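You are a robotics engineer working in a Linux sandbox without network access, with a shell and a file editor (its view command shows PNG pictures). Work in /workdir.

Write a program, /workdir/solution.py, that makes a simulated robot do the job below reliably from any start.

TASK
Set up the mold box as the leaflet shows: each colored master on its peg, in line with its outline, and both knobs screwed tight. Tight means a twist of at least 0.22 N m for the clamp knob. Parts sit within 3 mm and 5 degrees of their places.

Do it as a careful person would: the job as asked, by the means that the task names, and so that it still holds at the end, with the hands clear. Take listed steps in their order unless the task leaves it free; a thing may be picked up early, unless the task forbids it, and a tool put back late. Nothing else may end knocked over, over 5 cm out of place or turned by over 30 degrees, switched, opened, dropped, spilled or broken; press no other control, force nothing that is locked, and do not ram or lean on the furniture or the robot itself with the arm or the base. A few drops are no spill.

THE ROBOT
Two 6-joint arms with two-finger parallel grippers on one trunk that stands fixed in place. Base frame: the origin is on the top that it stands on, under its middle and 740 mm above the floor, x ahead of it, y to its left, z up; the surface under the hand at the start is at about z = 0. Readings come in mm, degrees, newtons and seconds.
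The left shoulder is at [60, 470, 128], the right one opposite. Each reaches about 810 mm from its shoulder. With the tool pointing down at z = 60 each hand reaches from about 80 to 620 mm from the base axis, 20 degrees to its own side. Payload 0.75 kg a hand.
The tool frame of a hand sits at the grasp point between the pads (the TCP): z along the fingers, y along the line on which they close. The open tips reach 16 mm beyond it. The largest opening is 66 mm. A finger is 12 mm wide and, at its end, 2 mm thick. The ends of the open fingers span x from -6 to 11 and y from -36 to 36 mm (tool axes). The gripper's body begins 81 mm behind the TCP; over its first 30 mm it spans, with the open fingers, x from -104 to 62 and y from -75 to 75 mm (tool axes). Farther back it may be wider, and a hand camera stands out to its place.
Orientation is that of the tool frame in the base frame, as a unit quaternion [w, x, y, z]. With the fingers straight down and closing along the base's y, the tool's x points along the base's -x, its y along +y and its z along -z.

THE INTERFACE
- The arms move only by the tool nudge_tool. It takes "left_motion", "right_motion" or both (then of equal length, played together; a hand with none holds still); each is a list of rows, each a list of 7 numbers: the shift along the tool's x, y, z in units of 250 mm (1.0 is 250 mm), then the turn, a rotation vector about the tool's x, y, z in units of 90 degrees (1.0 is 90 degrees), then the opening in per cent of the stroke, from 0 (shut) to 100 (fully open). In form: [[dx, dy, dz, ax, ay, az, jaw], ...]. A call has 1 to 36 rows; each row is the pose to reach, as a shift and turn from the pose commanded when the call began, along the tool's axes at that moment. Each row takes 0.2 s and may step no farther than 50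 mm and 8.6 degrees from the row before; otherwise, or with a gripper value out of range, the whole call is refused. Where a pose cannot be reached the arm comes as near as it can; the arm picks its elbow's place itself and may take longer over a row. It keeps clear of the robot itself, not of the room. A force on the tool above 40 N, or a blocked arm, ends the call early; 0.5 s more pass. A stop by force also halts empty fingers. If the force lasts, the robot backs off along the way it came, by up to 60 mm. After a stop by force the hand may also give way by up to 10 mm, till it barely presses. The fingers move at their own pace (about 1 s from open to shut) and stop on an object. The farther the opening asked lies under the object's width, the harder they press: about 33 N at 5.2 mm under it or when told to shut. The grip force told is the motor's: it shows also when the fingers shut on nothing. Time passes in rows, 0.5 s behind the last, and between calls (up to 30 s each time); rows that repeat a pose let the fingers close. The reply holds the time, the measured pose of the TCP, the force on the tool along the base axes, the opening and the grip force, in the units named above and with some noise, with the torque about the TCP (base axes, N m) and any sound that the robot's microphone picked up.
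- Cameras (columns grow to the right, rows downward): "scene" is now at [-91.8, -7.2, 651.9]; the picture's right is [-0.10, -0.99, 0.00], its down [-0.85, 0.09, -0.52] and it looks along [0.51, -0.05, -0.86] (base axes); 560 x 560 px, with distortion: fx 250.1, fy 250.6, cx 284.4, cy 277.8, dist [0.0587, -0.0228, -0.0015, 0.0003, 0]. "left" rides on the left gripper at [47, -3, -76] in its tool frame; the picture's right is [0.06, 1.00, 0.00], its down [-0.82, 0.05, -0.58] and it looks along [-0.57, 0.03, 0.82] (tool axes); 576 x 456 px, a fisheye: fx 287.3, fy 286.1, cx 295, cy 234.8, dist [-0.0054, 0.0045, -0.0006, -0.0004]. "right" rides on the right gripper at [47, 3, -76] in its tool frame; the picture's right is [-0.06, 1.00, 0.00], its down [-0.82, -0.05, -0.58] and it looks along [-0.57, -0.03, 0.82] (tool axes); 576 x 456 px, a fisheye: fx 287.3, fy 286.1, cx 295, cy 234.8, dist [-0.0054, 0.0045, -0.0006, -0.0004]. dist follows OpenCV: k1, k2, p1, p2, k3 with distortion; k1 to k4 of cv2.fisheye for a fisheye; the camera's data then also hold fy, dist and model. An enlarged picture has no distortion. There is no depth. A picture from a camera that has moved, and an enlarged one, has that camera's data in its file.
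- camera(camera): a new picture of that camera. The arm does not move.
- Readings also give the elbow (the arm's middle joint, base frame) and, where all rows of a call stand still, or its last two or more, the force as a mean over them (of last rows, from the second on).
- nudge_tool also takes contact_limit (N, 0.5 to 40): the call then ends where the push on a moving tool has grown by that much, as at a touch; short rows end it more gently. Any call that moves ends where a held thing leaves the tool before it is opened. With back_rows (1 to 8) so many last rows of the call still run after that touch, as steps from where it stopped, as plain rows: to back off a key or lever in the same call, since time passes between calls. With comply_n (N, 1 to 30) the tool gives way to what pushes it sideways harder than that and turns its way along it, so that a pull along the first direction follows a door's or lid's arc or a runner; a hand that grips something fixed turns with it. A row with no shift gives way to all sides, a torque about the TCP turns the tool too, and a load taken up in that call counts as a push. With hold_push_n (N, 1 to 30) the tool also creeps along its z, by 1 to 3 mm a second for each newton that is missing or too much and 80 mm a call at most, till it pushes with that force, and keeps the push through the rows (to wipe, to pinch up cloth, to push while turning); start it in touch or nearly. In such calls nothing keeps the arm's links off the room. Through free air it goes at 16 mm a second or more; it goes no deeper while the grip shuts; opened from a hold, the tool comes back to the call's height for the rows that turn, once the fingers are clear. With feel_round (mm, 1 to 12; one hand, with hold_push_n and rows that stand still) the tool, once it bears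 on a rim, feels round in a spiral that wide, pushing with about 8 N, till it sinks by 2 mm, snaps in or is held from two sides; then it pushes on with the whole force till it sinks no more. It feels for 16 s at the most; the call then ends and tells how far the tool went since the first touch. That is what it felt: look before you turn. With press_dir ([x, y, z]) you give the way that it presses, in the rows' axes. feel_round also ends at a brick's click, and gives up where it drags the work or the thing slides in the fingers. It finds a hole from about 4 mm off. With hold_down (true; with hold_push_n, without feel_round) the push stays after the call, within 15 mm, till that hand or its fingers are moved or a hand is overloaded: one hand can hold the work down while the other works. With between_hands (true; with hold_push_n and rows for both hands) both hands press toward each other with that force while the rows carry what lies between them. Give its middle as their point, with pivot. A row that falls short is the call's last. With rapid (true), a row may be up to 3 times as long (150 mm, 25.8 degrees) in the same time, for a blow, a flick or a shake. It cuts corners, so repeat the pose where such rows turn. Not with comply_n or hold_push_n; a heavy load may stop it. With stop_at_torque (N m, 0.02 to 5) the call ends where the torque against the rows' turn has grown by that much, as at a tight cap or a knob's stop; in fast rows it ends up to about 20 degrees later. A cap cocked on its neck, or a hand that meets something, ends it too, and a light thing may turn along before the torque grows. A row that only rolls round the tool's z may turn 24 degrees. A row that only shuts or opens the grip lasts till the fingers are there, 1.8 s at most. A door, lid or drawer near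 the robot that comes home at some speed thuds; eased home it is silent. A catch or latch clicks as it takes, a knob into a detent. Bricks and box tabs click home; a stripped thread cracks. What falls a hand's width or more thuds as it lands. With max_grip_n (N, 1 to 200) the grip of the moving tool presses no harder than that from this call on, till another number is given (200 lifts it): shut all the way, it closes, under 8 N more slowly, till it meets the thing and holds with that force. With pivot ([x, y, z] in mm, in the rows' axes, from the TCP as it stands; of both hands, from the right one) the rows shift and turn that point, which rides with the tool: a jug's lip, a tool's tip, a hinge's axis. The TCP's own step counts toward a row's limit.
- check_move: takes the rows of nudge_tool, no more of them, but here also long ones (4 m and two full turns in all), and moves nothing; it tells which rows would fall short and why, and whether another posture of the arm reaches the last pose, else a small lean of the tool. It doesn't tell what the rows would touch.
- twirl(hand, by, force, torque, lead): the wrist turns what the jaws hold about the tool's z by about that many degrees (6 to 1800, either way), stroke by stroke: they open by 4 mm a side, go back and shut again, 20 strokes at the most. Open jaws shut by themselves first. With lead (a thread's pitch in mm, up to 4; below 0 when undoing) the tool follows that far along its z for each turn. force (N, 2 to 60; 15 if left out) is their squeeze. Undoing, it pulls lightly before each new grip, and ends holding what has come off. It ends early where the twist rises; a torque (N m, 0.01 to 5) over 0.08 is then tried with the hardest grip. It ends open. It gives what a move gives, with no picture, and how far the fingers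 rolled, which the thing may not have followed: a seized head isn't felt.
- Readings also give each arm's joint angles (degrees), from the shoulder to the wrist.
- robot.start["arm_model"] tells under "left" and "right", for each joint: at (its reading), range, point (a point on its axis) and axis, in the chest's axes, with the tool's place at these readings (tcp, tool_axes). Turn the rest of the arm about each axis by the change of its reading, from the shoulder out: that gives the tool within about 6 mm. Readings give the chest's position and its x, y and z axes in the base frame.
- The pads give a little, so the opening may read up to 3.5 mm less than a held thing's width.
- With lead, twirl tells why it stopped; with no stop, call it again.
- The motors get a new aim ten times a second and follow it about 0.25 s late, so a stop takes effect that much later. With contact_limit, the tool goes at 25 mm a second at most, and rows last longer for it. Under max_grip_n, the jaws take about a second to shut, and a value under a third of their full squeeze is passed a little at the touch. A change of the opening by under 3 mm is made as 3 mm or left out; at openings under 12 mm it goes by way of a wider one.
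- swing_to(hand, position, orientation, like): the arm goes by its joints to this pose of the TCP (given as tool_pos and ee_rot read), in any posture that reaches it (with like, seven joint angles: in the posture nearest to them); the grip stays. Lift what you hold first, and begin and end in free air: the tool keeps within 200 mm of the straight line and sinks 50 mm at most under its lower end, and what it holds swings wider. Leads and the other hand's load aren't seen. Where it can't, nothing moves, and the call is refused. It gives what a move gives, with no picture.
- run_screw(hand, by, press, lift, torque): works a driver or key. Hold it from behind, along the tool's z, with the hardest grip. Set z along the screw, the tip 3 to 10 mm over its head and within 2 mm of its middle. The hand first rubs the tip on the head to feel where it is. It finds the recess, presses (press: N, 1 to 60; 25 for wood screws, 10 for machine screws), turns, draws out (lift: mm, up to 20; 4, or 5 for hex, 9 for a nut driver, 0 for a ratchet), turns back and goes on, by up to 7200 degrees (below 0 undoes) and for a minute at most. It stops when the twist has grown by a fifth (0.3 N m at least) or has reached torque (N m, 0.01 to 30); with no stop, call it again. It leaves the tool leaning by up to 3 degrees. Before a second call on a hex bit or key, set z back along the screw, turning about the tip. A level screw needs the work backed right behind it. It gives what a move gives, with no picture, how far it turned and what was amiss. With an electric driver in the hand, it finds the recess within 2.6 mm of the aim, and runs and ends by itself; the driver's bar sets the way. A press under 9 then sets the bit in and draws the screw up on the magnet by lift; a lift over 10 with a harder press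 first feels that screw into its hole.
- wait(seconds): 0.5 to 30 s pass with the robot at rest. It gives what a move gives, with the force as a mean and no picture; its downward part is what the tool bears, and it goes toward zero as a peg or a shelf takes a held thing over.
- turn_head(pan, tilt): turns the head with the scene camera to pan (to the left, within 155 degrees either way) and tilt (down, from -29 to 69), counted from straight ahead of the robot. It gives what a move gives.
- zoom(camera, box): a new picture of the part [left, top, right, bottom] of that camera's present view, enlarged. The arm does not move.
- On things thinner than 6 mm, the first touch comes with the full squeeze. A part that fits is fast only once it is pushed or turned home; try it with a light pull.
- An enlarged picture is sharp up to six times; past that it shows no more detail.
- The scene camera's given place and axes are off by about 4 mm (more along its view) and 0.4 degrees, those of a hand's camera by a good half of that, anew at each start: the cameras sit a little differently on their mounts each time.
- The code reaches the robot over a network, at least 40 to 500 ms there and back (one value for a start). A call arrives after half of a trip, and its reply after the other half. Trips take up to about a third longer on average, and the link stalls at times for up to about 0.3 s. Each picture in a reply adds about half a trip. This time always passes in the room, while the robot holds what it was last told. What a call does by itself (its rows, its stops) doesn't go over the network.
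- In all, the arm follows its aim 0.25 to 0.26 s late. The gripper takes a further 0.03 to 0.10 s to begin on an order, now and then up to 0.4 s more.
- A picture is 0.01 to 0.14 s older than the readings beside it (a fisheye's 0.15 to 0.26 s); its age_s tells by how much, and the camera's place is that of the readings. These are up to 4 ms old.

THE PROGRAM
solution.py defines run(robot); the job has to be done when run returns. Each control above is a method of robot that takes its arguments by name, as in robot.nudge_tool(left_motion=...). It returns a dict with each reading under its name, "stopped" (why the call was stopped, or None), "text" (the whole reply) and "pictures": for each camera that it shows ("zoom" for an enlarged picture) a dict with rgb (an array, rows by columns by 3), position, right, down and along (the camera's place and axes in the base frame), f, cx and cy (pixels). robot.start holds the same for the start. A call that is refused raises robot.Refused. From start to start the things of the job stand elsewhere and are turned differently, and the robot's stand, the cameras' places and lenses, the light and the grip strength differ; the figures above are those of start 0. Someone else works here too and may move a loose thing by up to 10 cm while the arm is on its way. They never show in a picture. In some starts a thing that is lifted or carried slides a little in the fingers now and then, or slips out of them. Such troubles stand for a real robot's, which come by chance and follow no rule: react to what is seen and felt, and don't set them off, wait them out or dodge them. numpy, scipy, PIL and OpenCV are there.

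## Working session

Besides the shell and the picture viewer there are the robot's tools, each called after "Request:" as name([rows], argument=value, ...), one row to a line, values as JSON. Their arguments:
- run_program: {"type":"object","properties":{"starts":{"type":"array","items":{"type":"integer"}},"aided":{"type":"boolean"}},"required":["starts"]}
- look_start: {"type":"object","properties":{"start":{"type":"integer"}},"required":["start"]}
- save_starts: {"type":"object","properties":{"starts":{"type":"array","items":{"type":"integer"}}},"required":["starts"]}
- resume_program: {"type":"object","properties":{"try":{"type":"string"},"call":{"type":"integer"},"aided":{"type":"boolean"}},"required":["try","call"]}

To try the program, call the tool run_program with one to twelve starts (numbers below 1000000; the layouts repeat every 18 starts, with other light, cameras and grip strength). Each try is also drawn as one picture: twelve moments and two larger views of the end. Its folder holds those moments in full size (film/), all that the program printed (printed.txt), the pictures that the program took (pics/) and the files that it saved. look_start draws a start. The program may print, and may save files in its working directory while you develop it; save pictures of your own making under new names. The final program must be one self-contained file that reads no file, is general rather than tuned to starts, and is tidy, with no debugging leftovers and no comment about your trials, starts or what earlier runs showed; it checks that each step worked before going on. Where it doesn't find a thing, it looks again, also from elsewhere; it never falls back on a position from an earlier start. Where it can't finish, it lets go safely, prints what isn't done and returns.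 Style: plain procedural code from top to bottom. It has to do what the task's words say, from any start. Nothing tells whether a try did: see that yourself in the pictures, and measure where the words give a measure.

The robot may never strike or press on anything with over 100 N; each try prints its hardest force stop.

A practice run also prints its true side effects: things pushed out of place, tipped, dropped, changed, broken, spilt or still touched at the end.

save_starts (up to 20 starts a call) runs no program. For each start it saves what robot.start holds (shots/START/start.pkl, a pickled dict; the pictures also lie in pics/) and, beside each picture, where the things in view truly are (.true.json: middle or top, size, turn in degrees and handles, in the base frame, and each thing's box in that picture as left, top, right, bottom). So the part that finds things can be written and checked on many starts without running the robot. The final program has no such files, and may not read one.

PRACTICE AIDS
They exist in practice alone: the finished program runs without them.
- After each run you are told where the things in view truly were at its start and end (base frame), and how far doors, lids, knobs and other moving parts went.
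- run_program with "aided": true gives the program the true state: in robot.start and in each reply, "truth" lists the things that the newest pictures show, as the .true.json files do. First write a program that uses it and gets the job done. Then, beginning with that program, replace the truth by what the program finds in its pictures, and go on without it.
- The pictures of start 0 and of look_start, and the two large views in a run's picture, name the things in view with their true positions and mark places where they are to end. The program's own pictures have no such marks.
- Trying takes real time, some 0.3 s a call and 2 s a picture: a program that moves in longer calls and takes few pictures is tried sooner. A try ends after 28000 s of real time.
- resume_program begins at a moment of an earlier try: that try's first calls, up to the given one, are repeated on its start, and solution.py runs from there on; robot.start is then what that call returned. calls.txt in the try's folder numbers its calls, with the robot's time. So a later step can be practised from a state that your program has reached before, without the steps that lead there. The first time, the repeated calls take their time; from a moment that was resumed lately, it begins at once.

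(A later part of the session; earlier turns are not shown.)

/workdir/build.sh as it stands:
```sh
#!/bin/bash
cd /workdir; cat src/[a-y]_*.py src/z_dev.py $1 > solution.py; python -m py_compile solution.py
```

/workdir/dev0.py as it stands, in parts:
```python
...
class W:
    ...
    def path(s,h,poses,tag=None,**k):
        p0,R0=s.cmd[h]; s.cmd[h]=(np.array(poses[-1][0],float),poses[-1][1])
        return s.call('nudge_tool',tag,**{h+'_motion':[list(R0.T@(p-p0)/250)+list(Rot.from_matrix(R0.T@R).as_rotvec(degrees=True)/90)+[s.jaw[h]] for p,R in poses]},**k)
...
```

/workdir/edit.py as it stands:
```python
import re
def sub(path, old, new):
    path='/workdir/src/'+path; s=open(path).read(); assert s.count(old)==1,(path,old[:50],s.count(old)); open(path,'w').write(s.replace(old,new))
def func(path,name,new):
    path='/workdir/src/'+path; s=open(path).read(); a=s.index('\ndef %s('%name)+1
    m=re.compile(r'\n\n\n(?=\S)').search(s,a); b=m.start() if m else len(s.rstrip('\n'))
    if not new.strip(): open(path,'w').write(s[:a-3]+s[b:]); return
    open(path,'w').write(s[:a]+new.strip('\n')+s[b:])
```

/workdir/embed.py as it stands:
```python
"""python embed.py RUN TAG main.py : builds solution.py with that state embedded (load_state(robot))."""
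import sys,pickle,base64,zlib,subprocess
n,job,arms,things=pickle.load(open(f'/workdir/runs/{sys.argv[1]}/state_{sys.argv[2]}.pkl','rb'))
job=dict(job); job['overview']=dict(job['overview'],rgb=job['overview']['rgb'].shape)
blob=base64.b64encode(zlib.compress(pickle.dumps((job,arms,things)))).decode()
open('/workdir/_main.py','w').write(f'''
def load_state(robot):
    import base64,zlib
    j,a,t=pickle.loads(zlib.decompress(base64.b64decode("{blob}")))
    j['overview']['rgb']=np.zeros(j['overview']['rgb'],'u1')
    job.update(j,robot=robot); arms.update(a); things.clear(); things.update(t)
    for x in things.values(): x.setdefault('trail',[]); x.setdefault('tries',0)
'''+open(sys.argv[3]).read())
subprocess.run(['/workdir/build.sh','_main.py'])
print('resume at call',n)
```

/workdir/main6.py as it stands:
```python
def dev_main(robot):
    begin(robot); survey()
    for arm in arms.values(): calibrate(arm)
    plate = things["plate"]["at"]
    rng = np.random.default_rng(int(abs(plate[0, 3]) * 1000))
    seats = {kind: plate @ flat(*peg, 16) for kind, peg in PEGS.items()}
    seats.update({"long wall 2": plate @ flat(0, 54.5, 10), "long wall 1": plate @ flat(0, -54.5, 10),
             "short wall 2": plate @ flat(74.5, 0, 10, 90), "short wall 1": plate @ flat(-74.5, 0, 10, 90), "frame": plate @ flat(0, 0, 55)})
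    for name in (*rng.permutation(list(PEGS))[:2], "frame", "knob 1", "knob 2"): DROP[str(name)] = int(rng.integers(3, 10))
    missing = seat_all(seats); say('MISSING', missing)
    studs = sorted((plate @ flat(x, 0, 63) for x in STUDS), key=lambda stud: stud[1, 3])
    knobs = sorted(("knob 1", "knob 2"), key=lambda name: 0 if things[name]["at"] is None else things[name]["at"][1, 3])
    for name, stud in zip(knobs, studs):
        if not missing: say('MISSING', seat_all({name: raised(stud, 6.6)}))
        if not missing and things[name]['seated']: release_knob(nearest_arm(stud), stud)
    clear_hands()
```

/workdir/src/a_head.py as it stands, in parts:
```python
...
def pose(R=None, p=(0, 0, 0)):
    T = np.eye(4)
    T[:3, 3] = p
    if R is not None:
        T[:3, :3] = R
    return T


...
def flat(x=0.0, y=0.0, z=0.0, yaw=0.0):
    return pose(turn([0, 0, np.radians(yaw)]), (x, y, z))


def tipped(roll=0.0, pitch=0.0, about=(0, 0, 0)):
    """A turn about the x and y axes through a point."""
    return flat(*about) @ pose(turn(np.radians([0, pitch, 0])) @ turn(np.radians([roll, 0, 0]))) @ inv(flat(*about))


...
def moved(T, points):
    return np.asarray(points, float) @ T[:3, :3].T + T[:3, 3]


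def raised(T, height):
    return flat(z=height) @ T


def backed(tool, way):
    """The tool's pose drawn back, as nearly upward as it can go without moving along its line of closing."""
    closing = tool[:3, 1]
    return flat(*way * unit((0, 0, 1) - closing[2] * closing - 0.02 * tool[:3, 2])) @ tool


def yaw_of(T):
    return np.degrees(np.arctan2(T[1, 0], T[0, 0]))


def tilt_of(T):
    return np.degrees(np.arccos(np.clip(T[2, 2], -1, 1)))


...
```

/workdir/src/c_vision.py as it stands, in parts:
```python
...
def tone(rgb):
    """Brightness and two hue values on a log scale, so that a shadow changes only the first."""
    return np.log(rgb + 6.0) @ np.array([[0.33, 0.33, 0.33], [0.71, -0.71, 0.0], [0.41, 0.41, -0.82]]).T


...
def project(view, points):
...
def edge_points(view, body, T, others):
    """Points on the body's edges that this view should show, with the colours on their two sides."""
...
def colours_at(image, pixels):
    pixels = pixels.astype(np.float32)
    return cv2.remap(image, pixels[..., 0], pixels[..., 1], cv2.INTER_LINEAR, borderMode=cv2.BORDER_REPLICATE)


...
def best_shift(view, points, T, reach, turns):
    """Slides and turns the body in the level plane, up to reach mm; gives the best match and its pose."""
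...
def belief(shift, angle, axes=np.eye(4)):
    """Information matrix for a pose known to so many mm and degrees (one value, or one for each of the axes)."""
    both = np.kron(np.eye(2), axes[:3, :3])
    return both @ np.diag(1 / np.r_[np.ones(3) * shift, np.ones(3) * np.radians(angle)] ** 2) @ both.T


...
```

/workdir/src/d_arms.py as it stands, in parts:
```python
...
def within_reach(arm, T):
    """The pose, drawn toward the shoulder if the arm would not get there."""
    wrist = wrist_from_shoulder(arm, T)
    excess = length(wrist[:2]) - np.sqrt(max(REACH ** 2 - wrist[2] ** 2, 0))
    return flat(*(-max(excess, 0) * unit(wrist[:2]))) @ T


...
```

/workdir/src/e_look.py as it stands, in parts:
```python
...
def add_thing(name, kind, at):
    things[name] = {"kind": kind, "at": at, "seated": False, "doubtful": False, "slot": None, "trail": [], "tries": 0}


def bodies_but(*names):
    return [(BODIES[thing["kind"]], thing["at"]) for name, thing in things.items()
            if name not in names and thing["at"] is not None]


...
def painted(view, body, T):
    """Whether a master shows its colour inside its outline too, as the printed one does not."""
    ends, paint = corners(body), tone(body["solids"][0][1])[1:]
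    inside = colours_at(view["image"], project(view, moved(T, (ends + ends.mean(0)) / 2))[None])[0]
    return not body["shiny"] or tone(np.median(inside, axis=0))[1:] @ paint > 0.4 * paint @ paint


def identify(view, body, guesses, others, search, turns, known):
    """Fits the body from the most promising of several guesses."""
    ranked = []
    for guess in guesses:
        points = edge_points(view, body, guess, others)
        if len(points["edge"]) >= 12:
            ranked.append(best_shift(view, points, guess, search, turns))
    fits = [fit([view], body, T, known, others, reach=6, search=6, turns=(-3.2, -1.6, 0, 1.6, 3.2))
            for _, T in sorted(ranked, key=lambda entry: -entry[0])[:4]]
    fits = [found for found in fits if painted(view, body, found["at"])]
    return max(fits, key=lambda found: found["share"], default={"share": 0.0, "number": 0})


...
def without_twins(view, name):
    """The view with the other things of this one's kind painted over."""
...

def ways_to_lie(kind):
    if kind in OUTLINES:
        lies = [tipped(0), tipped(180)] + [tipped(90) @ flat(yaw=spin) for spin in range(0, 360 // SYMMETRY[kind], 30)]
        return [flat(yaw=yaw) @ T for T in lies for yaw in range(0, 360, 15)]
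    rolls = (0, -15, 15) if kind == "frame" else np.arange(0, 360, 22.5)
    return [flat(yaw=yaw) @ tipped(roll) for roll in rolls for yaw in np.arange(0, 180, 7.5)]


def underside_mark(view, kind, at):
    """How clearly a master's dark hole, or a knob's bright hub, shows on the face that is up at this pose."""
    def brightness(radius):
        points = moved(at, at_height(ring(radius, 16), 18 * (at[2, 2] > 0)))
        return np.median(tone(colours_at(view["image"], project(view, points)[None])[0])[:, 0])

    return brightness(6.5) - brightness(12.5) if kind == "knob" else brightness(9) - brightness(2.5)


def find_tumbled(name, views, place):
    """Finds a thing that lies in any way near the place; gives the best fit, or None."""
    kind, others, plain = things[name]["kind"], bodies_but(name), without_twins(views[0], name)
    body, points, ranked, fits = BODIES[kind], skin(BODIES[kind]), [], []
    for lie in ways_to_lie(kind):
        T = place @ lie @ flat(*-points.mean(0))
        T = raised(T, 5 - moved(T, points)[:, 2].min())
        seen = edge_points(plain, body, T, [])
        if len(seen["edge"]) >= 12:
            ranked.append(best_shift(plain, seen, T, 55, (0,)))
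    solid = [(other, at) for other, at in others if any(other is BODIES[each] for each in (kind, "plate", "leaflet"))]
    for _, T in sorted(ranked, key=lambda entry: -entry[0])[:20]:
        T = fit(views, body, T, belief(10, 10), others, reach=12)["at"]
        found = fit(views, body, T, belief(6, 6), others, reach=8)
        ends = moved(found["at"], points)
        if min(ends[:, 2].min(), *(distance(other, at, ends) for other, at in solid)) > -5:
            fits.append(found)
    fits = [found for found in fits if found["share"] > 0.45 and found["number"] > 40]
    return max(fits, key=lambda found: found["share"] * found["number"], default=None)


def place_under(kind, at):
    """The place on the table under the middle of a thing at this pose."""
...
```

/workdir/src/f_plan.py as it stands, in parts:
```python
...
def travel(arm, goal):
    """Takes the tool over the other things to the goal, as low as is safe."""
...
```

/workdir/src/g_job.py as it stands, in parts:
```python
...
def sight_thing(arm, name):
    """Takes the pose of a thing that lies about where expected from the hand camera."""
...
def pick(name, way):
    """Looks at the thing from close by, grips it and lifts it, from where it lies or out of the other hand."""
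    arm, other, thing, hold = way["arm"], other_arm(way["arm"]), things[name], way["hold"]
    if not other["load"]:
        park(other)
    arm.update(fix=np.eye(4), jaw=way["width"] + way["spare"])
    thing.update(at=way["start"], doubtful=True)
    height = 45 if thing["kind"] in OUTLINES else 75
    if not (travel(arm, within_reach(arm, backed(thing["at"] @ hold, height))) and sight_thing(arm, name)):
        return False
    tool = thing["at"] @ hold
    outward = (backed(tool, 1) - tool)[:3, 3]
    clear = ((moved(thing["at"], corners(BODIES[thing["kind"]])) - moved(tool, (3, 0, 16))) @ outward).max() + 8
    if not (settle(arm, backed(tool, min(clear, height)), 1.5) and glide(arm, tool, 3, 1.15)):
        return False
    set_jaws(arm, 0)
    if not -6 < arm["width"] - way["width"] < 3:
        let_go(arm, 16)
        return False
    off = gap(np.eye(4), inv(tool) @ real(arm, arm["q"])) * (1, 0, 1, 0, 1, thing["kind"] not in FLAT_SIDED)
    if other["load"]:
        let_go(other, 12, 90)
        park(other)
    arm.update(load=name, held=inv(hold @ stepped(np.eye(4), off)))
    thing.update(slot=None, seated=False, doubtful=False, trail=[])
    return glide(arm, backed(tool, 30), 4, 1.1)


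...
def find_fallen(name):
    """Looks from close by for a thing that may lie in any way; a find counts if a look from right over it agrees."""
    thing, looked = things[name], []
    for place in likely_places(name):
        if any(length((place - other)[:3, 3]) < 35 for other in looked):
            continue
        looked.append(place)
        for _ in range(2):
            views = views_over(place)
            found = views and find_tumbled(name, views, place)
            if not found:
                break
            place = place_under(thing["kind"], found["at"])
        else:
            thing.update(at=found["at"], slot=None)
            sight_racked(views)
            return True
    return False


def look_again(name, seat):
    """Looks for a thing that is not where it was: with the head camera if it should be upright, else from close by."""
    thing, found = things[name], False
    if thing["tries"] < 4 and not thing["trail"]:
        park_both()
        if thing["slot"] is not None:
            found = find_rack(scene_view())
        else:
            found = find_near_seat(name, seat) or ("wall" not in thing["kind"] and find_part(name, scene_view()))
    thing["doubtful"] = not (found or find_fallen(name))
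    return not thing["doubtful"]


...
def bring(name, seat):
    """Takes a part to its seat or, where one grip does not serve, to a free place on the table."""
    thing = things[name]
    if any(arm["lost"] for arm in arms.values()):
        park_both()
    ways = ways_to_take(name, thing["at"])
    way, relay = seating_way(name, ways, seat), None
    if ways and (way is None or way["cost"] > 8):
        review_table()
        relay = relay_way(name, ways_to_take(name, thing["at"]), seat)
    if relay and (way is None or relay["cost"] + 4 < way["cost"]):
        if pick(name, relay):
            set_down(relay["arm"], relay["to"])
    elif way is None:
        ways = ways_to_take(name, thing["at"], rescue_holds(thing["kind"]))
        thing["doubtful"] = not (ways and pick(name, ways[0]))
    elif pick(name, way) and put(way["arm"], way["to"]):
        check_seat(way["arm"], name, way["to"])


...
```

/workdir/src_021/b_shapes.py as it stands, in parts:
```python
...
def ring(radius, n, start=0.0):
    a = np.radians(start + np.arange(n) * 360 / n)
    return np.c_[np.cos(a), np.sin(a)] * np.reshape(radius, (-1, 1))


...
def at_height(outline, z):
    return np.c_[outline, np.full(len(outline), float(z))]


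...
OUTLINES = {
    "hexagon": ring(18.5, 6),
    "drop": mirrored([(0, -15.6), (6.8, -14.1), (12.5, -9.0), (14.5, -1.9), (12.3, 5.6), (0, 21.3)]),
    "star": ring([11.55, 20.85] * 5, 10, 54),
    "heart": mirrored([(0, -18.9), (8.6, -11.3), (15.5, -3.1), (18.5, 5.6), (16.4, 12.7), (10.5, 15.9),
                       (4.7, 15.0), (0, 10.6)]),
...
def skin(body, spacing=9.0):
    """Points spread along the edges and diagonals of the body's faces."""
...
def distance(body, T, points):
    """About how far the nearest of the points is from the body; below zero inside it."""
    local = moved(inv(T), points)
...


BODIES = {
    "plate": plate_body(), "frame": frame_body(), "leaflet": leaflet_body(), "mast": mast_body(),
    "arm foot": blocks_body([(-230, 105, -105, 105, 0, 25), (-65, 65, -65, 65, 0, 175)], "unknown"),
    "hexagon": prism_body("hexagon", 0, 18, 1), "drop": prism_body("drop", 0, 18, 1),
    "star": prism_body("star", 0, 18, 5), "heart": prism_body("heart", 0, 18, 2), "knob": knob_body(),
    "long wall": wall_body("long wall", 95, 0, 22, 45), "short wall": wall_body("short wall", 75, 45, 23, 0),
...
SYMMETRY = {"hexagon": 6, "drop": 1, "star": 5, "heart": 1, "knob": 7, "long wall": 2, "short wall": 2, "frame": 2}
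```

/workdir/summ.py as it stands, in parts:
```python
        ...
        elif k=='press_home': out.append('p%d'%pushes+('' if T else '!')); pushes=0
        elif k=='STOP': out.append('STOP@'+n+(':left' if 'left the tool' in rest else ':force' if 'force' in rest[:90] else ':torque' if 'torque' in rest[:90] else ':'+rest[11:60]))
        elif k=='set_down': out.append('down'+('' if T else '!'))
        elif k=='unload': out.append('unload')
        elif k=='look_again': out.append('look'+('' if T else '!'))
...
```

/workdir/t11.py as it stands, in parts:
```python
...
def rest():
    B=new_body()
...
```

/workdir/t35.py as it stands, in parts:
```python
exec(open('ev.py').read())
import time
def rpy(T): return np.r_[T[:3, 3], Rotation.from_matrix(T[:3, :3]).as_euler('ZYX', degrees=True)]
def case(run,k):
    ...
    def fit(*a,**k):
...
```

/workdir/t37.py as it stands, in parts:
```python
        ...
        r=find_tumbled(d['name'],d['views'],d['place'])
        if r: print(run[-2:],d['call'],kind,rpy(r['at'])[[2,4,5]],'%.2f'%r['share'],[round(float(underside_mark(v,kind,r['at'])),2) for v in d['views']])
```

```bash
cd /workdir; python - <<'EOF'
import sys; sys.path.insert(0,'/workdir')
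from edit import *
func('e_look.py','ways_to_lie','''
def ways_to_lie(kind):
    """How a thing may come to rest, and the turns about the upright in which to try each."""
    if kind in OUTLINES:
        sides = [tipped(90) @ flat(yaw=spin) for spin in range(0, 360 // SYMMETRY[kind], 30)]
        return [tipped(0), tipped(180)] + sides, np.arange(0, 360, 15)
    return [tipped(roll) for roll in ((0, -15, 15) if kind == "frame" else np.arange(0, 360, 22.5))], np.arange(0, 180, 7.5)
''')
func('e_look.py','underside_mark','''
def shows_underside(view, kind, at):
    """Whether a master's dark hole, or a knob's bright hub, shows on the face that is up at this pose."""
    radii = (6.5, 12.5) if kind == "knob" else (9.0, 3.5)
    rings = [moved(at, at_height(ring(radius, 16), 18 * (at[2, 2] > 0))) for radius in radii]
    bright, dark = tone(colours_at(view["image"], project(view, np.array(rings))))[..., 0]
    return np.median(bright) - np.percentile(dark, 25) > 0.25
''')
func('e_look.py','find_tumbled','''
def find_tumbled(name, views, place):
    """Finds a thing that lies in any way near the place; gives the best fit, or None."""
    kind, others, plain = things[name]["kind"], bodies_but(name), without_twins(views[0], name)
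    body, points, (lies, turns) = BODIES[kind], skin(BODIES[kind]), ways_to_lie(kind)
    ranked, fits = [], []
    for lie in lies:
        guesses = [place @ flat(yaw=yaw) @ lie @ flat(*-points.mean(0)) for yaw in turns]
        guesses = [raised(T, 5 - moved(T, points)[:, 2].min()) for T in guesses]
        ranked += ranking(plain, body, guesses, [], 55, (0,))[:3]
    solid = [(other, at) for other, at in others if any(other is BODIES[each] for each in (kind, "plate", "leaflet"))]
    for _, T in sorted(ranked, key=lambda entry: -entry[0])[:24]:
        T = fit(views, body, T, belief(10, 10), others, reach=12)["at"]
        found = fit(views, body, T, belief(6, 6), others, reach=8)
        T, ends = found["at"], moved(found["at"], points)
        if kind in OUTLINES and abs(T[2, 2]) > 0.9 and any(shows_underside(view, kind, T) for view in views) != (T[2, 2] < 0):
            continue
        if min(ends[:, 2].min(), *(distance(other, at, ends) for other, at in solid)) > -5:
            fits.append(found)
    fits = [found for found in fits if found["share"] > 0.45 and found["number"] > 30]
    return max(fits, key=lambda found: found["share"] * found["number"], default=None)
''')
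func('e_look.py','identify','''
def ranking(view, body, guesses, others, search, turns):
    """Each guess shifted to where it matches the view best, with its score; the best first."""
    seen = [(edge_points(view, body, guess, others), guess) for guess in guesses]
    ranked = [best_shift(view, points, guess, search, turns) for points, guess in seen if len(points["edge"]) >= 12]
    return sorted(ranked, key=lambda entry: -entry[0])


def identify(view, body, guesses, others, search, turns, known):
    """Fits the body from the most promising of several guesses."""
    fits = [fit([view], body, T, known, others, reach=6, search=6, turns=(-3.2, -1.6, 0, 1.6, 3.2))
            for _, T in ranking(view, body, guesses, others, search, turns)[:4]]
    fits = [found for found in fits if painted(view, body, found["at"])]
    return max(fits, key=lambda found: found["share"], default={"share": 0.0, "number": 0})
''')
sub('g_job.py','''    if not (travel(arm, within_reach(arm, backed(thing["at"] @ hold, height))) and sight_thing(arm, name)):
        return False
''','''    if not (travel(arm, within_reach(arm, backed(thing["at"] @ hold, height))) and (sight_thing(arm, name) or other["load"])):
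        return False
''')
sub('g_job.py','''        thing["doubtful"] = not (ways and pick(name, ways[0]))''','''        thing["doubtful"] = not (ways and pick(name, ways[thing["misses"] % len(ways)]))''')
sub('g_job.py','''    thing.update(at=way["start"], doubtful=True)''','''    thing.update(at=way["start"], doubtful=True, misses=thing["misses"] + 1)''')
sub('g_job.py','''doubtful=False, trail=[])''','''doubtful=False, trail=[], misses=0)''')
sub('g_job.py','''    if thing["tries"] < 4 and not thing["trail"]:''','''    if thing["misses"] < 3 and not thing["trail"]:''')
sub('e_look.py','''    things[name] = {"kind": kind, "at": at, "seated": False, "doubtful": False, "slot": None, "trail": [], "tries": 0}''',
'''    """slot: a wall's pose in the rack; trail: places where it may have fallen; misses: grips that failed in a row."""
    things[name] = {"kind": kind, "at": at, "seated": False, "doubtful": False, "slot": None, "trail": [], "tries": 0, "misses": 0}''')
s=open('embed.py').read().replace("x.setdefault('tries',0)","x.setdefault('tries',0); x.setdefault('misses',0)"); open('embed.py','w').write(s)
EOF
sed -i "s/\[round(float(underside_mark(v,kind,r\['at'\])),2) for v in d\['views'\]\]/r['number']/" t37.py; python t37.py | tr '\n' ';' & cat > t38.py <<'EOF'
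exec(open('t35.py').read().split("if __name__")[0])
for run,k in (('025_start42',-1),('027_start28',0),('028_start28',0),('028_start28',2),('028_start28',3),('028_start28',4)):
    d=case(run,k); r=find_tumbled(d['name'],d['views'],d['place']); print(run,k,r and (rpy(r['at']),'%.2f'%r['share'],r['number']))
EOF
python t38.py; wait
```

```text
20 82 drop [15.1 12.9 88.4] 0.90 98;20 117 drop [ 19.4  -0.9 179.9] 0.85 74;20 179 drop [  19.6   -0.5 -179.9] 0.86 76;20 245 drop [ 19.6  -1.1 179.6] 0.86 76;30 59 hexagon [36.5 -5.6 87.8] 0.91 124;30 96 hexagon [  18.1    1.1 -179.1] 0.79 89;30 156 hexagon [  17.6   -0.2 -179.2] 0.73 77;30 216 hexagon [  19.3   -1.  -179.7] 0.72 76;25 67 hexagon [-0.   1.6 -1. ] 0.89 91;25 178 heart [ 19.3 -86.6  73.3] 0.73 93;25 206 heart [ 17.2  22.2 -90.8] 0.80 93;25 240 heart [-2.4 -2.1  1.3] 0.89 81;25 494 knob [  20.2   -1.6 -179.6] 0.82 61;25 521 knob [  20.7    1.7 -178.3] 0.76 58;25 554 knob [-0.3  0.6  4.2] 0.79 70;25 567 knob [-1.1 -0.1  3.9] 0.78 69;25 583 knob [-0.6 -0.1  4.3] 0.78 69;25 598 knob [-0.7  0.1  3.7] 0.76 68;25 674 knob [  18.3    0.1 -179.4] 0.80 59;25 703 knob [ 19.   1. 175.] 0.84 57;25 730 knob [  20.4    2.9 -179. ] 0.90 46;025_start42 -1 (array([ 223.7, -385.5,   18.3,  -10.2,  -10.2,  -90. ]), '0.87', 215)
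027_start28 0 (array([375.1, 262.7,   9.5, -73.6,   0.2,  34.4]), '0.77', 119)
028_start28 0 (array([375.6, 262.2,   8.9, -73.9,  -0.1,  31.6]), '0.79', 155)
028_start28 2 (array([294.9, 254.8,   6.1, -75. ,  -0.1,   1.1]), '0.91', 282)
028_start28 3 (array([331.9, 270.6,   5.7, -74.5,   0.1,   1.1]), '0.76', 201)
028_start28 4 (array([293.7, 222.1,  21.5, -52.9,   9.8, -84.7]), '0.58', 107)
```

```bash
cd /workdir; python - <<'EOF'
import sys; sys.path.insert(0,'/workdir')
from edit import *
sub('g_job.py','''            thing.update(at=found["at"], slot=None)
''','''            at = found["at"]
            level = thing["kind"] in OUTLINES and tilt_of(at) < 8 and at[2, 3] < 4
            thing.update(at=flat(*at[:3, 3], yaw_of(at)) if level else at, slot=None)
''')
s=open('summ.py').read().replace("else ':'+rest[11:60]","else ':reach'").replace("elif k=='unload': out.append('unload')","elif k=='hand_over': out.append('HAND')\n        elif k=='DROP': out.append('DROP')\n        elif k=='MISSING' and 'None' not in rest: out.append('MISSING')"); open('summ.py','w').write(s)
EOF
./build.sh main6.py
```

```text
(no output)
```

Request:
run_program(starts=[20,25,30,27])

```text
start 20: the program ran to its end; ended at 524 s after 175 calls; force stops 0; side effects: none; picture: runs/030_start20/film.png
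truly, at the start (base frame, mm): heart master middle [333.0, -146.0, 9.0], turned 168.0 degrees; star master middle [470.0, -51.0, 9.0], turned 15.0 degrees; drop master middle [412.0, -242.0, 9.0], turned -107.0 degrees; hexagon master middle [482.0, -402.0, 9.0], turned -153.0 degrees; long wall middle [322.0, 314.0, 29.0], turned -109.0 degrees; short wall middle [282.0, 328.0, 29.0], turned -109.0 degrees; long wall middle [401.0, 287.0, 29.0], turned -109.0 degrees; short wall middle [361.0, 301.0, 29.0], turned -109.0 degrees; clamp frame middle [171.0, -251.0, 18.0], turned -59.0 degrees; clamp knob middle [476.0, 266.0, 10.0], turned 42.0 degrees; clamp knob middle [149.0, 159.0, 10.0], turned -159.0 degrees; wall rack middle [342.0, 307.0, 9.0], turned -109.0 degrees; frame rest middle [171.0, -251.0, 7.0], turned -59.0 degrees; leaflet middle [633.0, 106.0, 133.0], turned -88.0 degrees
truly, at the end (base frame, mm):

start 25: the program ran to its end; ended at 1546 s after 581 calls; force stops 0; side effects: none; picture: runs/030_start25/film.png
truly, at the start (base frame, mm): heart master middle [377.0, -383.0, 9.0], turned 53.0 degrees; star master middle [117.0, 4.0, 9.0], turned 70.0 degrees; drop master middle [542.0, -391.0, 9.0], turned -68.0 degrees; hexagon master middle [410.0, -131.0, 9.0], turned -54.0 degrees; long wall middle [252.0, 271.0, 29.0], turned -96.0 degrees; short wall middle [211.0, 276.0, 29.0], turned -96.0 degrees; long wall middle [336.0, 262.0, 29.0], turned -96.0 degrees; short wall middle [294.0, 267.0, 29.0], turned -96.0 degrees; clamp frame middle [186.0, -281.0, 18.0], turned -72.0 degrees; clamp knob middle [479.0, 345.0, 10.0], turned 27.0 degrees; clamp knob middle [146.0, 109.0, 10.0], turned 167.0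 degrees; leaflet middle [571.0, -120.0, 133.0], turned -89.0 degrees; frame rest middle [186.0, -281.0, 7.0], turned -72.0 degrees; wall rack middle [273.0, 269.0, 9.0], turned -96.0 degrees
truly, at the end (base frame, mm): heart master middle [308.0, -16.0, 27.0], turned -90.0 degrees; star master middle [308.0, -82.0, 27.0], turned -18.0 degrees; drop master middle [261.0, -16.0, 27.0], turned -90.0 degrees; hexagon master middle [260.0, -84.0, 27.0], turned -150.0 degrees; long wall middle [231.0, -50.0, 35.0], turned -90.0 degrees; short wall middle [286.0, 24.0, 35.0], turned 0.0 degrees; long wall middle [340.0, -50.0, 35.0], turned -90.0 degrees; short wall middle [285.0, -125.0, 35.0], turned 180.0 degrees; clamp frame middle [285.0, -49.0, 61.0], turned -90.0 degrees; clamp knob middle [125.0, -31.0, 10.0], turned 103.0 degrees; clamp knob middle [285.0, -152.0, 80.0], turned 26.0 degrees; wall rack middle [274.0, 270.0, 9.0], turned -95.0 degrees; frame rest middle [186.0, -281.0, 7.0], turned -72.0 degrees; leaflet middle [571.0, -120.0, 133.0], turned -89.0 degrees

start 30: the program ran to its end; ended at 1268 s after 454 calls; force stops 0; side effects: none; picture: runs/030_start30/film.png
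truly, at the start (base frame, mm): heart master middle [507.0, -244.0, 9.0], turned -166.0 degrees; star master middle [430.0, -89.0, 9.0], turned -162.0 degrees; drop master middle [148.0, 37.0, 9.0], turned -66.0 degrees; hexagon master middle [423.0, 48.0, 9.0], turned -69.0 degrees; long wall middle [290.0, 316.0, 29.0], turned -81.0 degrees; short wall middle [248.0, 310.0, 29.0], turned -81.0 degrees; long wall middle [372.0, 330.0, 29.0], turned -81.0 degrees; short wall middle [331.0, 323.0, 29.0], turned -81.0 degrees; clamp frame middle [196.0, -265.0, 18.0], turned -68.0 degrees; clamp knob middle [489.0, 345.0, 10.0], turned 69.0 degrees; clamp knob middle [144.0, 181.0, 10.0], turned -71.0 degrees; wall rack middle [310.0, 320.0, 9.0], turned -81.0 degrees; leaflet middle [631.0, 67.0, 133.0], turned -96.0 degrees; frame rest middle [196.0, -265.0, 7.0], turned -68.0 degrees
truly, at the end (base frame, mm): heart master middle [307.0, 84.0, 27.0], turned -89.0 degrees; star master middle [307.0, 14.0, 27.0], turned -162.0 degrees; drop master middle [260.0, 84.0, 27.0], turned -91.0 degrees; hexagon master middle [260.0, 16.0, 27.0], turned -150.0 degrees; long wall middle [231.0, 50.0, 35.0], turned -90.0 degrees; short wall middle [285.0, 124.0, 35.0], turned 0.0 degrees; long wall middle [339.0, 50.0, 35.0], turned -90.0 degrees; short wall middle [285.0, -25.0, 35.0], turned 0.0 degrees; clamp frame middle [285.0, 51.0, 61.0], turned -90.0 degrees; clamp knob middle [285.0, 152.0, 80.0], turned -177.0 degrees; clamp knob middle [285.0, -52.0, 80.0], turned 35.0 degrees; wall rack middle [309.0, 320.0, 9.0], turned -81.0 degrees; frame rest middle [196.0, -265.0, 7.0], turned -68.0 degrees

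start 27: the program ran to its end; ended at 1385 s after 525 calls; force stops 1, the hardest at 40 N; side effects: none; picture: runs/030_start27/film.png
truly, at the start (base frame, mm): heart master middle [541.0, -289.0, 9.0], turned -108.0 degrees; star master middle [388.0, -212.0, 9.0], turned 122.0 degrees; drop master middle [383.0, -108.0, 9.0], turned -54.0 degrees; hexagon master middle [256.0, -426.0, 9.0], turned -133.0 degrees; long wall middle [184.0, 263.0, 29.0], turned -91.0 degrees; short wall middle [142.0, 264.0, 29.0], turned -91.0 degrees; long wall middle [268.0, 261.0, 29.0], turned -91.0 degrees; short wall middle [226.0, 262.0, 29.0], turned -91.0 degrees; clamp frame middle [231.0, -235.0, 18.0], turned -102.0 degrees; clamp knob middle [333.0, 423.0, 10.0], turned -119.0 degrees; clamp knob middle [367.0, 257.0, 10.0], turned -36.0 degrees; wall rack middle [205.0, 262.0, 9.0], turned -91.0 degrees; frame rest middle [231.0, -235.0, 7.0], turned -102.0 degrees; leaflet middle [577.0, 45.0, 133.0], turned -91.0 degrees
truly, at the end (base frame, mm): heart master middle [258.0, 34.0, 27.0], turned -90.0 degrees; star master middle [256.0, -35.0, 27.0], turned 126.0 degrees; drop master middle [211.0, 34.0, 27.0], turned -90.0 degrees; hexagon master middle [210.0, -34.0, 27.0], turned -90.0 degrees; long wall middle [181.0, 0.0, 35.0], turned -90.0 degrees; short wall middle [234.0, 74.0, 35.0], turned 0.0 degrees; long wall middle [289.0, 0.0, 35.0], turned -90.0 degrees; short wall middle [235.0, -75.0, 35.0], turned 0.0 degrees; clamp frame middle [235.0, 1.0, 61.0], turned -90.0 degrees; clamp knob middle [235.0, 102.0, 80.0], turned 88.0 degrees; clamp knob middle [268.0, 116.0, 29.0], turned -6.0 degrees; wall rack middle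 [195.0, 264.0, 9.0], turned -90.0 degrees; frame rest middle [231.0, -235.0, 7.0], turned -102.0 degrees
```

```bash
cd /workdir; python summ.py 030
```

```text
20 |he p4 |dr DROP travel!@75 look |dr p2 |st!pick@113 look |st DROP travel!@126 look! MISSING
25 |he DROP travel!@48 look |he p2 |dr down |dr p2 |st p2 |he DROP travel!@152 look |he p2 |lo2 p3 |lo1 p2 |sh2 down |sh2 p5 |sh1 p5 |fr DROP travel!@319 look |fr p4 |kn1 DROP travel!@378 down! look |kn1 p2 |kn2 DROP travel!@439 look |kn2 |kn2 HAND down look |kn2!pick@496 look |kn2!pick@508 look |kn2!pick@520 look |kn2!pick@532 look |kn2!pick@544 look |kn2!pick@556 look |kn2!pick@568 look |kn2!pick@580 MISSING
27 |he DROP travel!@47 look |he STOP@75:force travel!@75 |he HAND down look |he p2 |dr p2 |st DROP travel!@152 look |st p2 |he p2 |lo2 p2 |lo1 p2 |sh2 p5 |sh1 p7 |fr DROP travel!@339 look |fr p4 |kn2 DROP travel!@396 down! look! MISSING |kn1 DROP travel!@480 look |kn1 p3
30 |he DROP travel!@48 look |he p2 |dr DROP travel!@85 look |dr p2 |st p3 |he p4 |lo2 p2 |lo1 p6 |sh2 p5 |sh1 p5 |fr DROP travel!@279 look |fr p3 |kn1 DROP travel!@332 down! look |kn1 down |kn1 p2 |kn2 DROP travel!@407 look |kn2 p3
```

```bash
cd /workdir && wc -l src/*.py && cat build.sh && cat src/a_head.py src/d_arms.py
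```

```text
   80 src/a_head.py
  229 src/b_shapes.py
  204 src/c_vision.py
  194 src/d_arms.py
  248 src/e_look.py
  212 src/f_plan.py
  397 src/g_job.py
  100 src/h_knobs.py
   94 src/i_run.py
   92 src/z_dev.py
 1850 total
#!/bin/bash
cd /workdir; cat src/[a-y]_*.py src/z_dev.py $1 > solution.py; python -m py_compile solution.py
import cv2
import numpy as np
from scipy.ndimage import gaussian_filter1d
from scipy.spatial import ConvexHull
from scipy.spatial.transform import Rotation


# ---------------------------------------------------------------- poses (4 x 4, mm)

def pose(R=None, p=(0, 0, 0)):
    T = np.eye(4)
    T[:3, 3] = p
    if R is not None:
        T[:3, :3] = R
    return T


def turn(vector):
    return cv2.Rodrigues(np.array(vector, float))[0]


def turn_of(R):
    return Rotation.from_matrix(R[:3, :3]).as_rotvec()


def flat(x=0.0, y=0.0, z=0.0, yaw=0.0):
    return pose(turn([0, 0, np.radians(yaw)]), (x, y, z))


def tipped(roll=0.0, pitch=0.0, about=(0, 0, 0)):
    """A turn about the x and y axes through a point."""
    return flat(*about) @ pose(turn(np.radians([0, pitch, 0])) @ turn(np.radians([roll, 0, 0]))) @ inv(flat(*about))


def inv(T):
    return pose(T[:3, :3].T, -T[:3, :3].T @ T[:3, 3])


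def moved(T, points):
    return np.asarray(points, float) @ T[:3, :3].T + T[:3, 3]


def raised(T, height):
    return flat(z=height) @ T


def backed(tool, way):
    """The tool's pose drawn back, as nearly upward as it can go without moving along its line of closing."""
    closing = tool[:3, 1]
    return flat(*way * unit((0, 0, 1) - closing[2] * closing - 0.02 * tool[:3, 2])) @ tool


def yaw_of(T):
    return np.degrees(np.arctan2(T[1, 0], T[0, 0]))


def tilt_of(T):
    return np.degrees(np.arccos(np.clip(T[2, 2], -1, 1)))


def wrap(angle, period=360.0):
    return (angle + period / 2) % period - period / 2


def gap(T, goal):
    """Shift and turn (base axes, about T's origin) that take T to the goal."""
    return np.r_[goal[:3, 3] - T[:3, 3], turn_of(goal[:3, :3] @ T[:3, :3].T)]


def stepped(T, step):
    return pose(turn(step[3:]) @ T[:3, :3], T[:3, 3] + step[:3])


def length(v):
    return float(np.linalg.norm(v))


def unit(v):
    return v / (np.linalg.norm(v, axis=-1, keepdims=True) + 1e-12)



# ---------------------------------------------------------------- the arms

JOINTS = [0, 1, 3, 4, 5, 6]
SIDES = {"left": 1, "right": -1}
DOWN = pose(np.diag([-1.0, 1.0, -1.0]))
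FRICTION = np.radians([0.32, 0.8, -0.65, 0.3, 0.3, 0.4])
REACH = 596.0

job = {}
arms = {}
things = {}


def new_arm(start, hand):
    """The arm's chain, and what is learnt about it: error holds joint offsets, a base shift and the camera's seat."""
    model, chest = start["arm_model"][hand], np.array(start["chest position"])
    tool = pose(Rotation.from_matrix(np.array(model["tool_axes"]).T).as_matrix(), model["tcp"] + chest)
    q = np.radians(model["at"])[JOINTS]
    doubt = np.r_[np.radians([1.2, 1.2, 1.2, 3, 3, 3]), 6, 6, 4, 1.6, 1.6, 1.6, np.radians([0.3, 0.3, 0.3])]
    return {"hand": hand, "axes": unit(np.array(model["axis"])[JOINTS]), "points": model["point"] + chest,
            "zero": q, "limits": np.radians(model["range"])[JOINTS], "tool": tool,
            "mount": inv(tool) @ camera_pose(start["pictures"][hand]),
            "error": np.zeros(15), "doubt": np.diag(doubt ** 2), "fix": np.eye(4), "bias": np.zeros(6),
            "q": q, "target": q, "aim": tool, "lost": True, "jaw": 66.0, "width": 66.0, "load": None}


def other_arm(arm):
    return next(other for other in arms.values() if other is not arm)


def forward(arm, q):
    """The tool's pose as the joints tell it, with each joint's axis and a point on it."""
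    T, axes, points = np.eye(4), [], []
    for axis, point, angle in zip(arm["axes"], arm["points"][JOINTS], q - arm["zero"]):
        axes.append(T[:3, :3] @ axis)
        points.append(moved(T, point))
        R = turn(axis * angle)
        T = T @ pose(R, point - R @ point)
    return T @ arm["tool"], np.array(axes), np.array(points)


def solve(arm, T, q):
    """The joint angles near q that give the pose T, or None."""
    for _ in range(30):
        at, axes, points = forward(arm, q)
        slopes = np.vstack([np.cross(axes, at[:3, 3] - points).T, axes.T])
        step = np.linalg.lstsq(slopes, gap(at, T), rcond=None)[0]
        q = q + step / max(1.0, np.abs(step).max() / 0.4)
        if np.abs(step).max() < 1e-3:
            return q
    return None


def real(arm, q, error=None):
    """Where the tool truly is at these joint readings."""
    error = arm["error"] if error is None else error
    return arm["fix"] @ flat(*error[6:9]) @ forward(arm, q + error[:6])[0]


def eye(arm, q, error):
    return real(arm, q, error) @ arm["mount"] @ stepped(np.eye(4), error[9:])


def wrist_from_shoulder(arm, T):
    return moved(T, (0, 0, -200)) - arm["points"][1] - arm["error"][6:9]


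def joints_for(arm, T):
    """The joint readings, elbow up, that truly put the tool at T, or None if it is out of reach."""
    wrist = wrist_from_shoulder(arm, T)
    if length(wrist) > REACH + 6 or length(wrist[:2]) < 110:
        return None
    heading, side = np.degrees(np.arctan2(wrist[1], wrist[0])), SIDES[arm["hand"]]
    seed = np.radians([-side * heading, 10, 90, 0, 80, side * wrap(yaw_of(T @ DOWN) - heading)])
    q = solve(arm, inv(arm["fix"] @ flat(*arm["error"][6:9])) @ T, seed)
    if q is None:
        return None
    q = wrap(q - arm["error"][:6], 2 * np.pi)
    inside = (q > arm["limits"][:, 0] + 0.05) & (q < arm["limits"][:, 1] - 0.05)
    return q if inside.all() and q[2] > 0.35 else None


def within_reach(arm, T):
    """The pose, drawn toward the shoulder if the arm would not get there."""
    wrist = wrist_from_shoulder(arm, T)
    excess = length(wrist[:2]) - np.sqrt(max(REACH ** 2 - wrist[2] ** 2, 0))
    return flat(*(-max(excess, 0) * unit(wrist[:2]))) @ T


def sag(arm, q):
    """How far the joints come to rest from their command."""
    T, axes, points = forward(arm, q)
    masses = [(0.7 * points[2] + 0.3 * points[1], 0.8), (points[3], 0.6), ((points[5] + T[:3, 3]) / 2, 1.0)]
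    shoulder, elbow = (sum(np.cross(centre - points[j], (0, 0, -0.00981 * mass)) @ axes[j]
                           for centre, mass in masses[j - 1:]) for j in (1, 2))
    return np.radians([0, 0.125 * shoulder, 0.17 * elbow, 0, 0, 0]) + arm["bias"]


def aim_for(arm, q):
    return forward(arm, q - sag(arm, q))[0]


def take_readings(reply):
    for hand, arm in arms.items():
        T = pose(Rotation.from_quat(np.roll(reply[hand + "_ee_rot"], -1)).as_matrix(), reply[hand + "_tool_pos"])
        q = np.radians(reply[hand + "_joint angles"])[JOINTS]
        exact = solve(arm, T, q)
        arm.update(q=q if exact is None else exact, width=reply[hand + "_width"],
                   push=reply[hand + "_force"][2], twist=reply[hand + "_wrist_torque"][2])
    return reply


def lose_aim(arm):
    """After a stop the robot's command is only known to be near the tool."""
    arm.update(target=arm["q"], aim=forward(arm, arm["q"])[0], lost=True)


def swing(arm, q):
    """In free air: goes to these joint readings by an absolute command."""
    aim = aim_for(arm, q)
    angles = np.degrees(np.insert(q, 2, 0))
    take_readings(job["robot"].swing_to(hand=arm["hand"], position=aim[:3, 3].tolist(), like=angles.tolist(),
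                                        orientation=np.roll(Rotation.from_matrix(aim[:3, :3]).as_quat(), 1).tolist()))
    arm.update(target=q, aim=aim, lost=False)


def row_for(arm, aim):
    step = inv(arm["aim"]) @ aim
    return [*(step[:3, 3] / 250).tolist(), *(turn_of(step) / (np.pi / 2)).tolist(), float(arm["jaw"] / 0.66)]


def play(arm, path, **options):
    """Runs through a list of joint readings; False if the robot stopped on the way."""
    aims, last = [], arm["aim"]
    for q in path:
        step = gap(last, aim_for(arm, q))
        count = int(max(length(step[:3]) / 46, length(step[3:]) / 0.14)) + 1
        aims += [stepped(last, step * (k + 1) / count) for k in range(count)]
        last = aims[-1]
    while aims:
        rows = [row_for(arm, aim) for aim in aims[:36]]
        count = next((k for k, row in enumerate(rows) if length(row[3:6]) > 1.6), len(rows))
        reply = take_readings(job["robot"].nudge_tool(**{arm["hand"] + "_motion": rows[:count]}, **options))
        if reply["stopped"] or "out of reach" in reply["text"]:
            lose_aim(arm)
            return False
        arm["aim"], aims = aims[count - 1], aims[count:]
    arm["target"] = path[-1]
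    return True


def line(arm, start, end, step):
    """Joint readings that take the tool along a straight line, with rows of about step mm."""
    a, b = forward(arm, start)[0][:3, 3], forward(arm, end)[0][:3, 3]
    spin = max(np.abs(end - start)[[0, 5]].sum(), np.abs(end - start)[3:5].max())
    path = []
    for part in np.linspace(0, 1, 2 + int(max(length(b - a) / step, spin / 0.135)))[1:]:
        q = start + (end - start) * part
        exact = solve(arm, pose(forward(arm, q)[0][:3, :3], a + (b - a) * part), q)
        path.append(q if exact is None else exact)
    return path


def shaken(path, strength):
    """The path with a tremor on it that keeps the joints from sticking."""
    strength = np.ones(len(path)) * strength
    return [q + FRICTION * strength[k] * (-1) ** (k // 2) for k, q in enumerate(path)]


def glide(arm, goal, step=25.0, tremor=0.0):
    q = joints_for(arm, goal)
    return q is not None and play(arm, shaken(line(arm, arm["target"], q, step), tremor) + [q, q])


def settle(arm, goal, within=0.8, tries=3):
    """Brings the tool to rest at the goal, in spite of the joints' friction."""
    for _ in range(tries):
        q = joints_for(arm, goal)
        if q is None or not play(arm, line(arm, arm["target"], q, 15) + shaken([q] * 16, np.linspace(1.7, 0.6, 16)) + [q, q]):
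            return False
        miss = gap(real(arm, arm["q"]), goal)
        arm["bias"] = arm["bias"] + 0.5 * (arm["q"] - q)
        if length(miss[:2]) < within and abs(miss[2]) < 3 * within:
            break
    return True


def set_jaws(arm, opening):
    arm["jaw"] = float(np.clip(opening, 0, 66))
    rows = [row_for(arm, arm["aim"])] * 3
    if take_readings(job["robot"].nudge_tool(**{arm["hand"] + "_motion": rows}))["stopped"]:
        lose_aim(arm)
```

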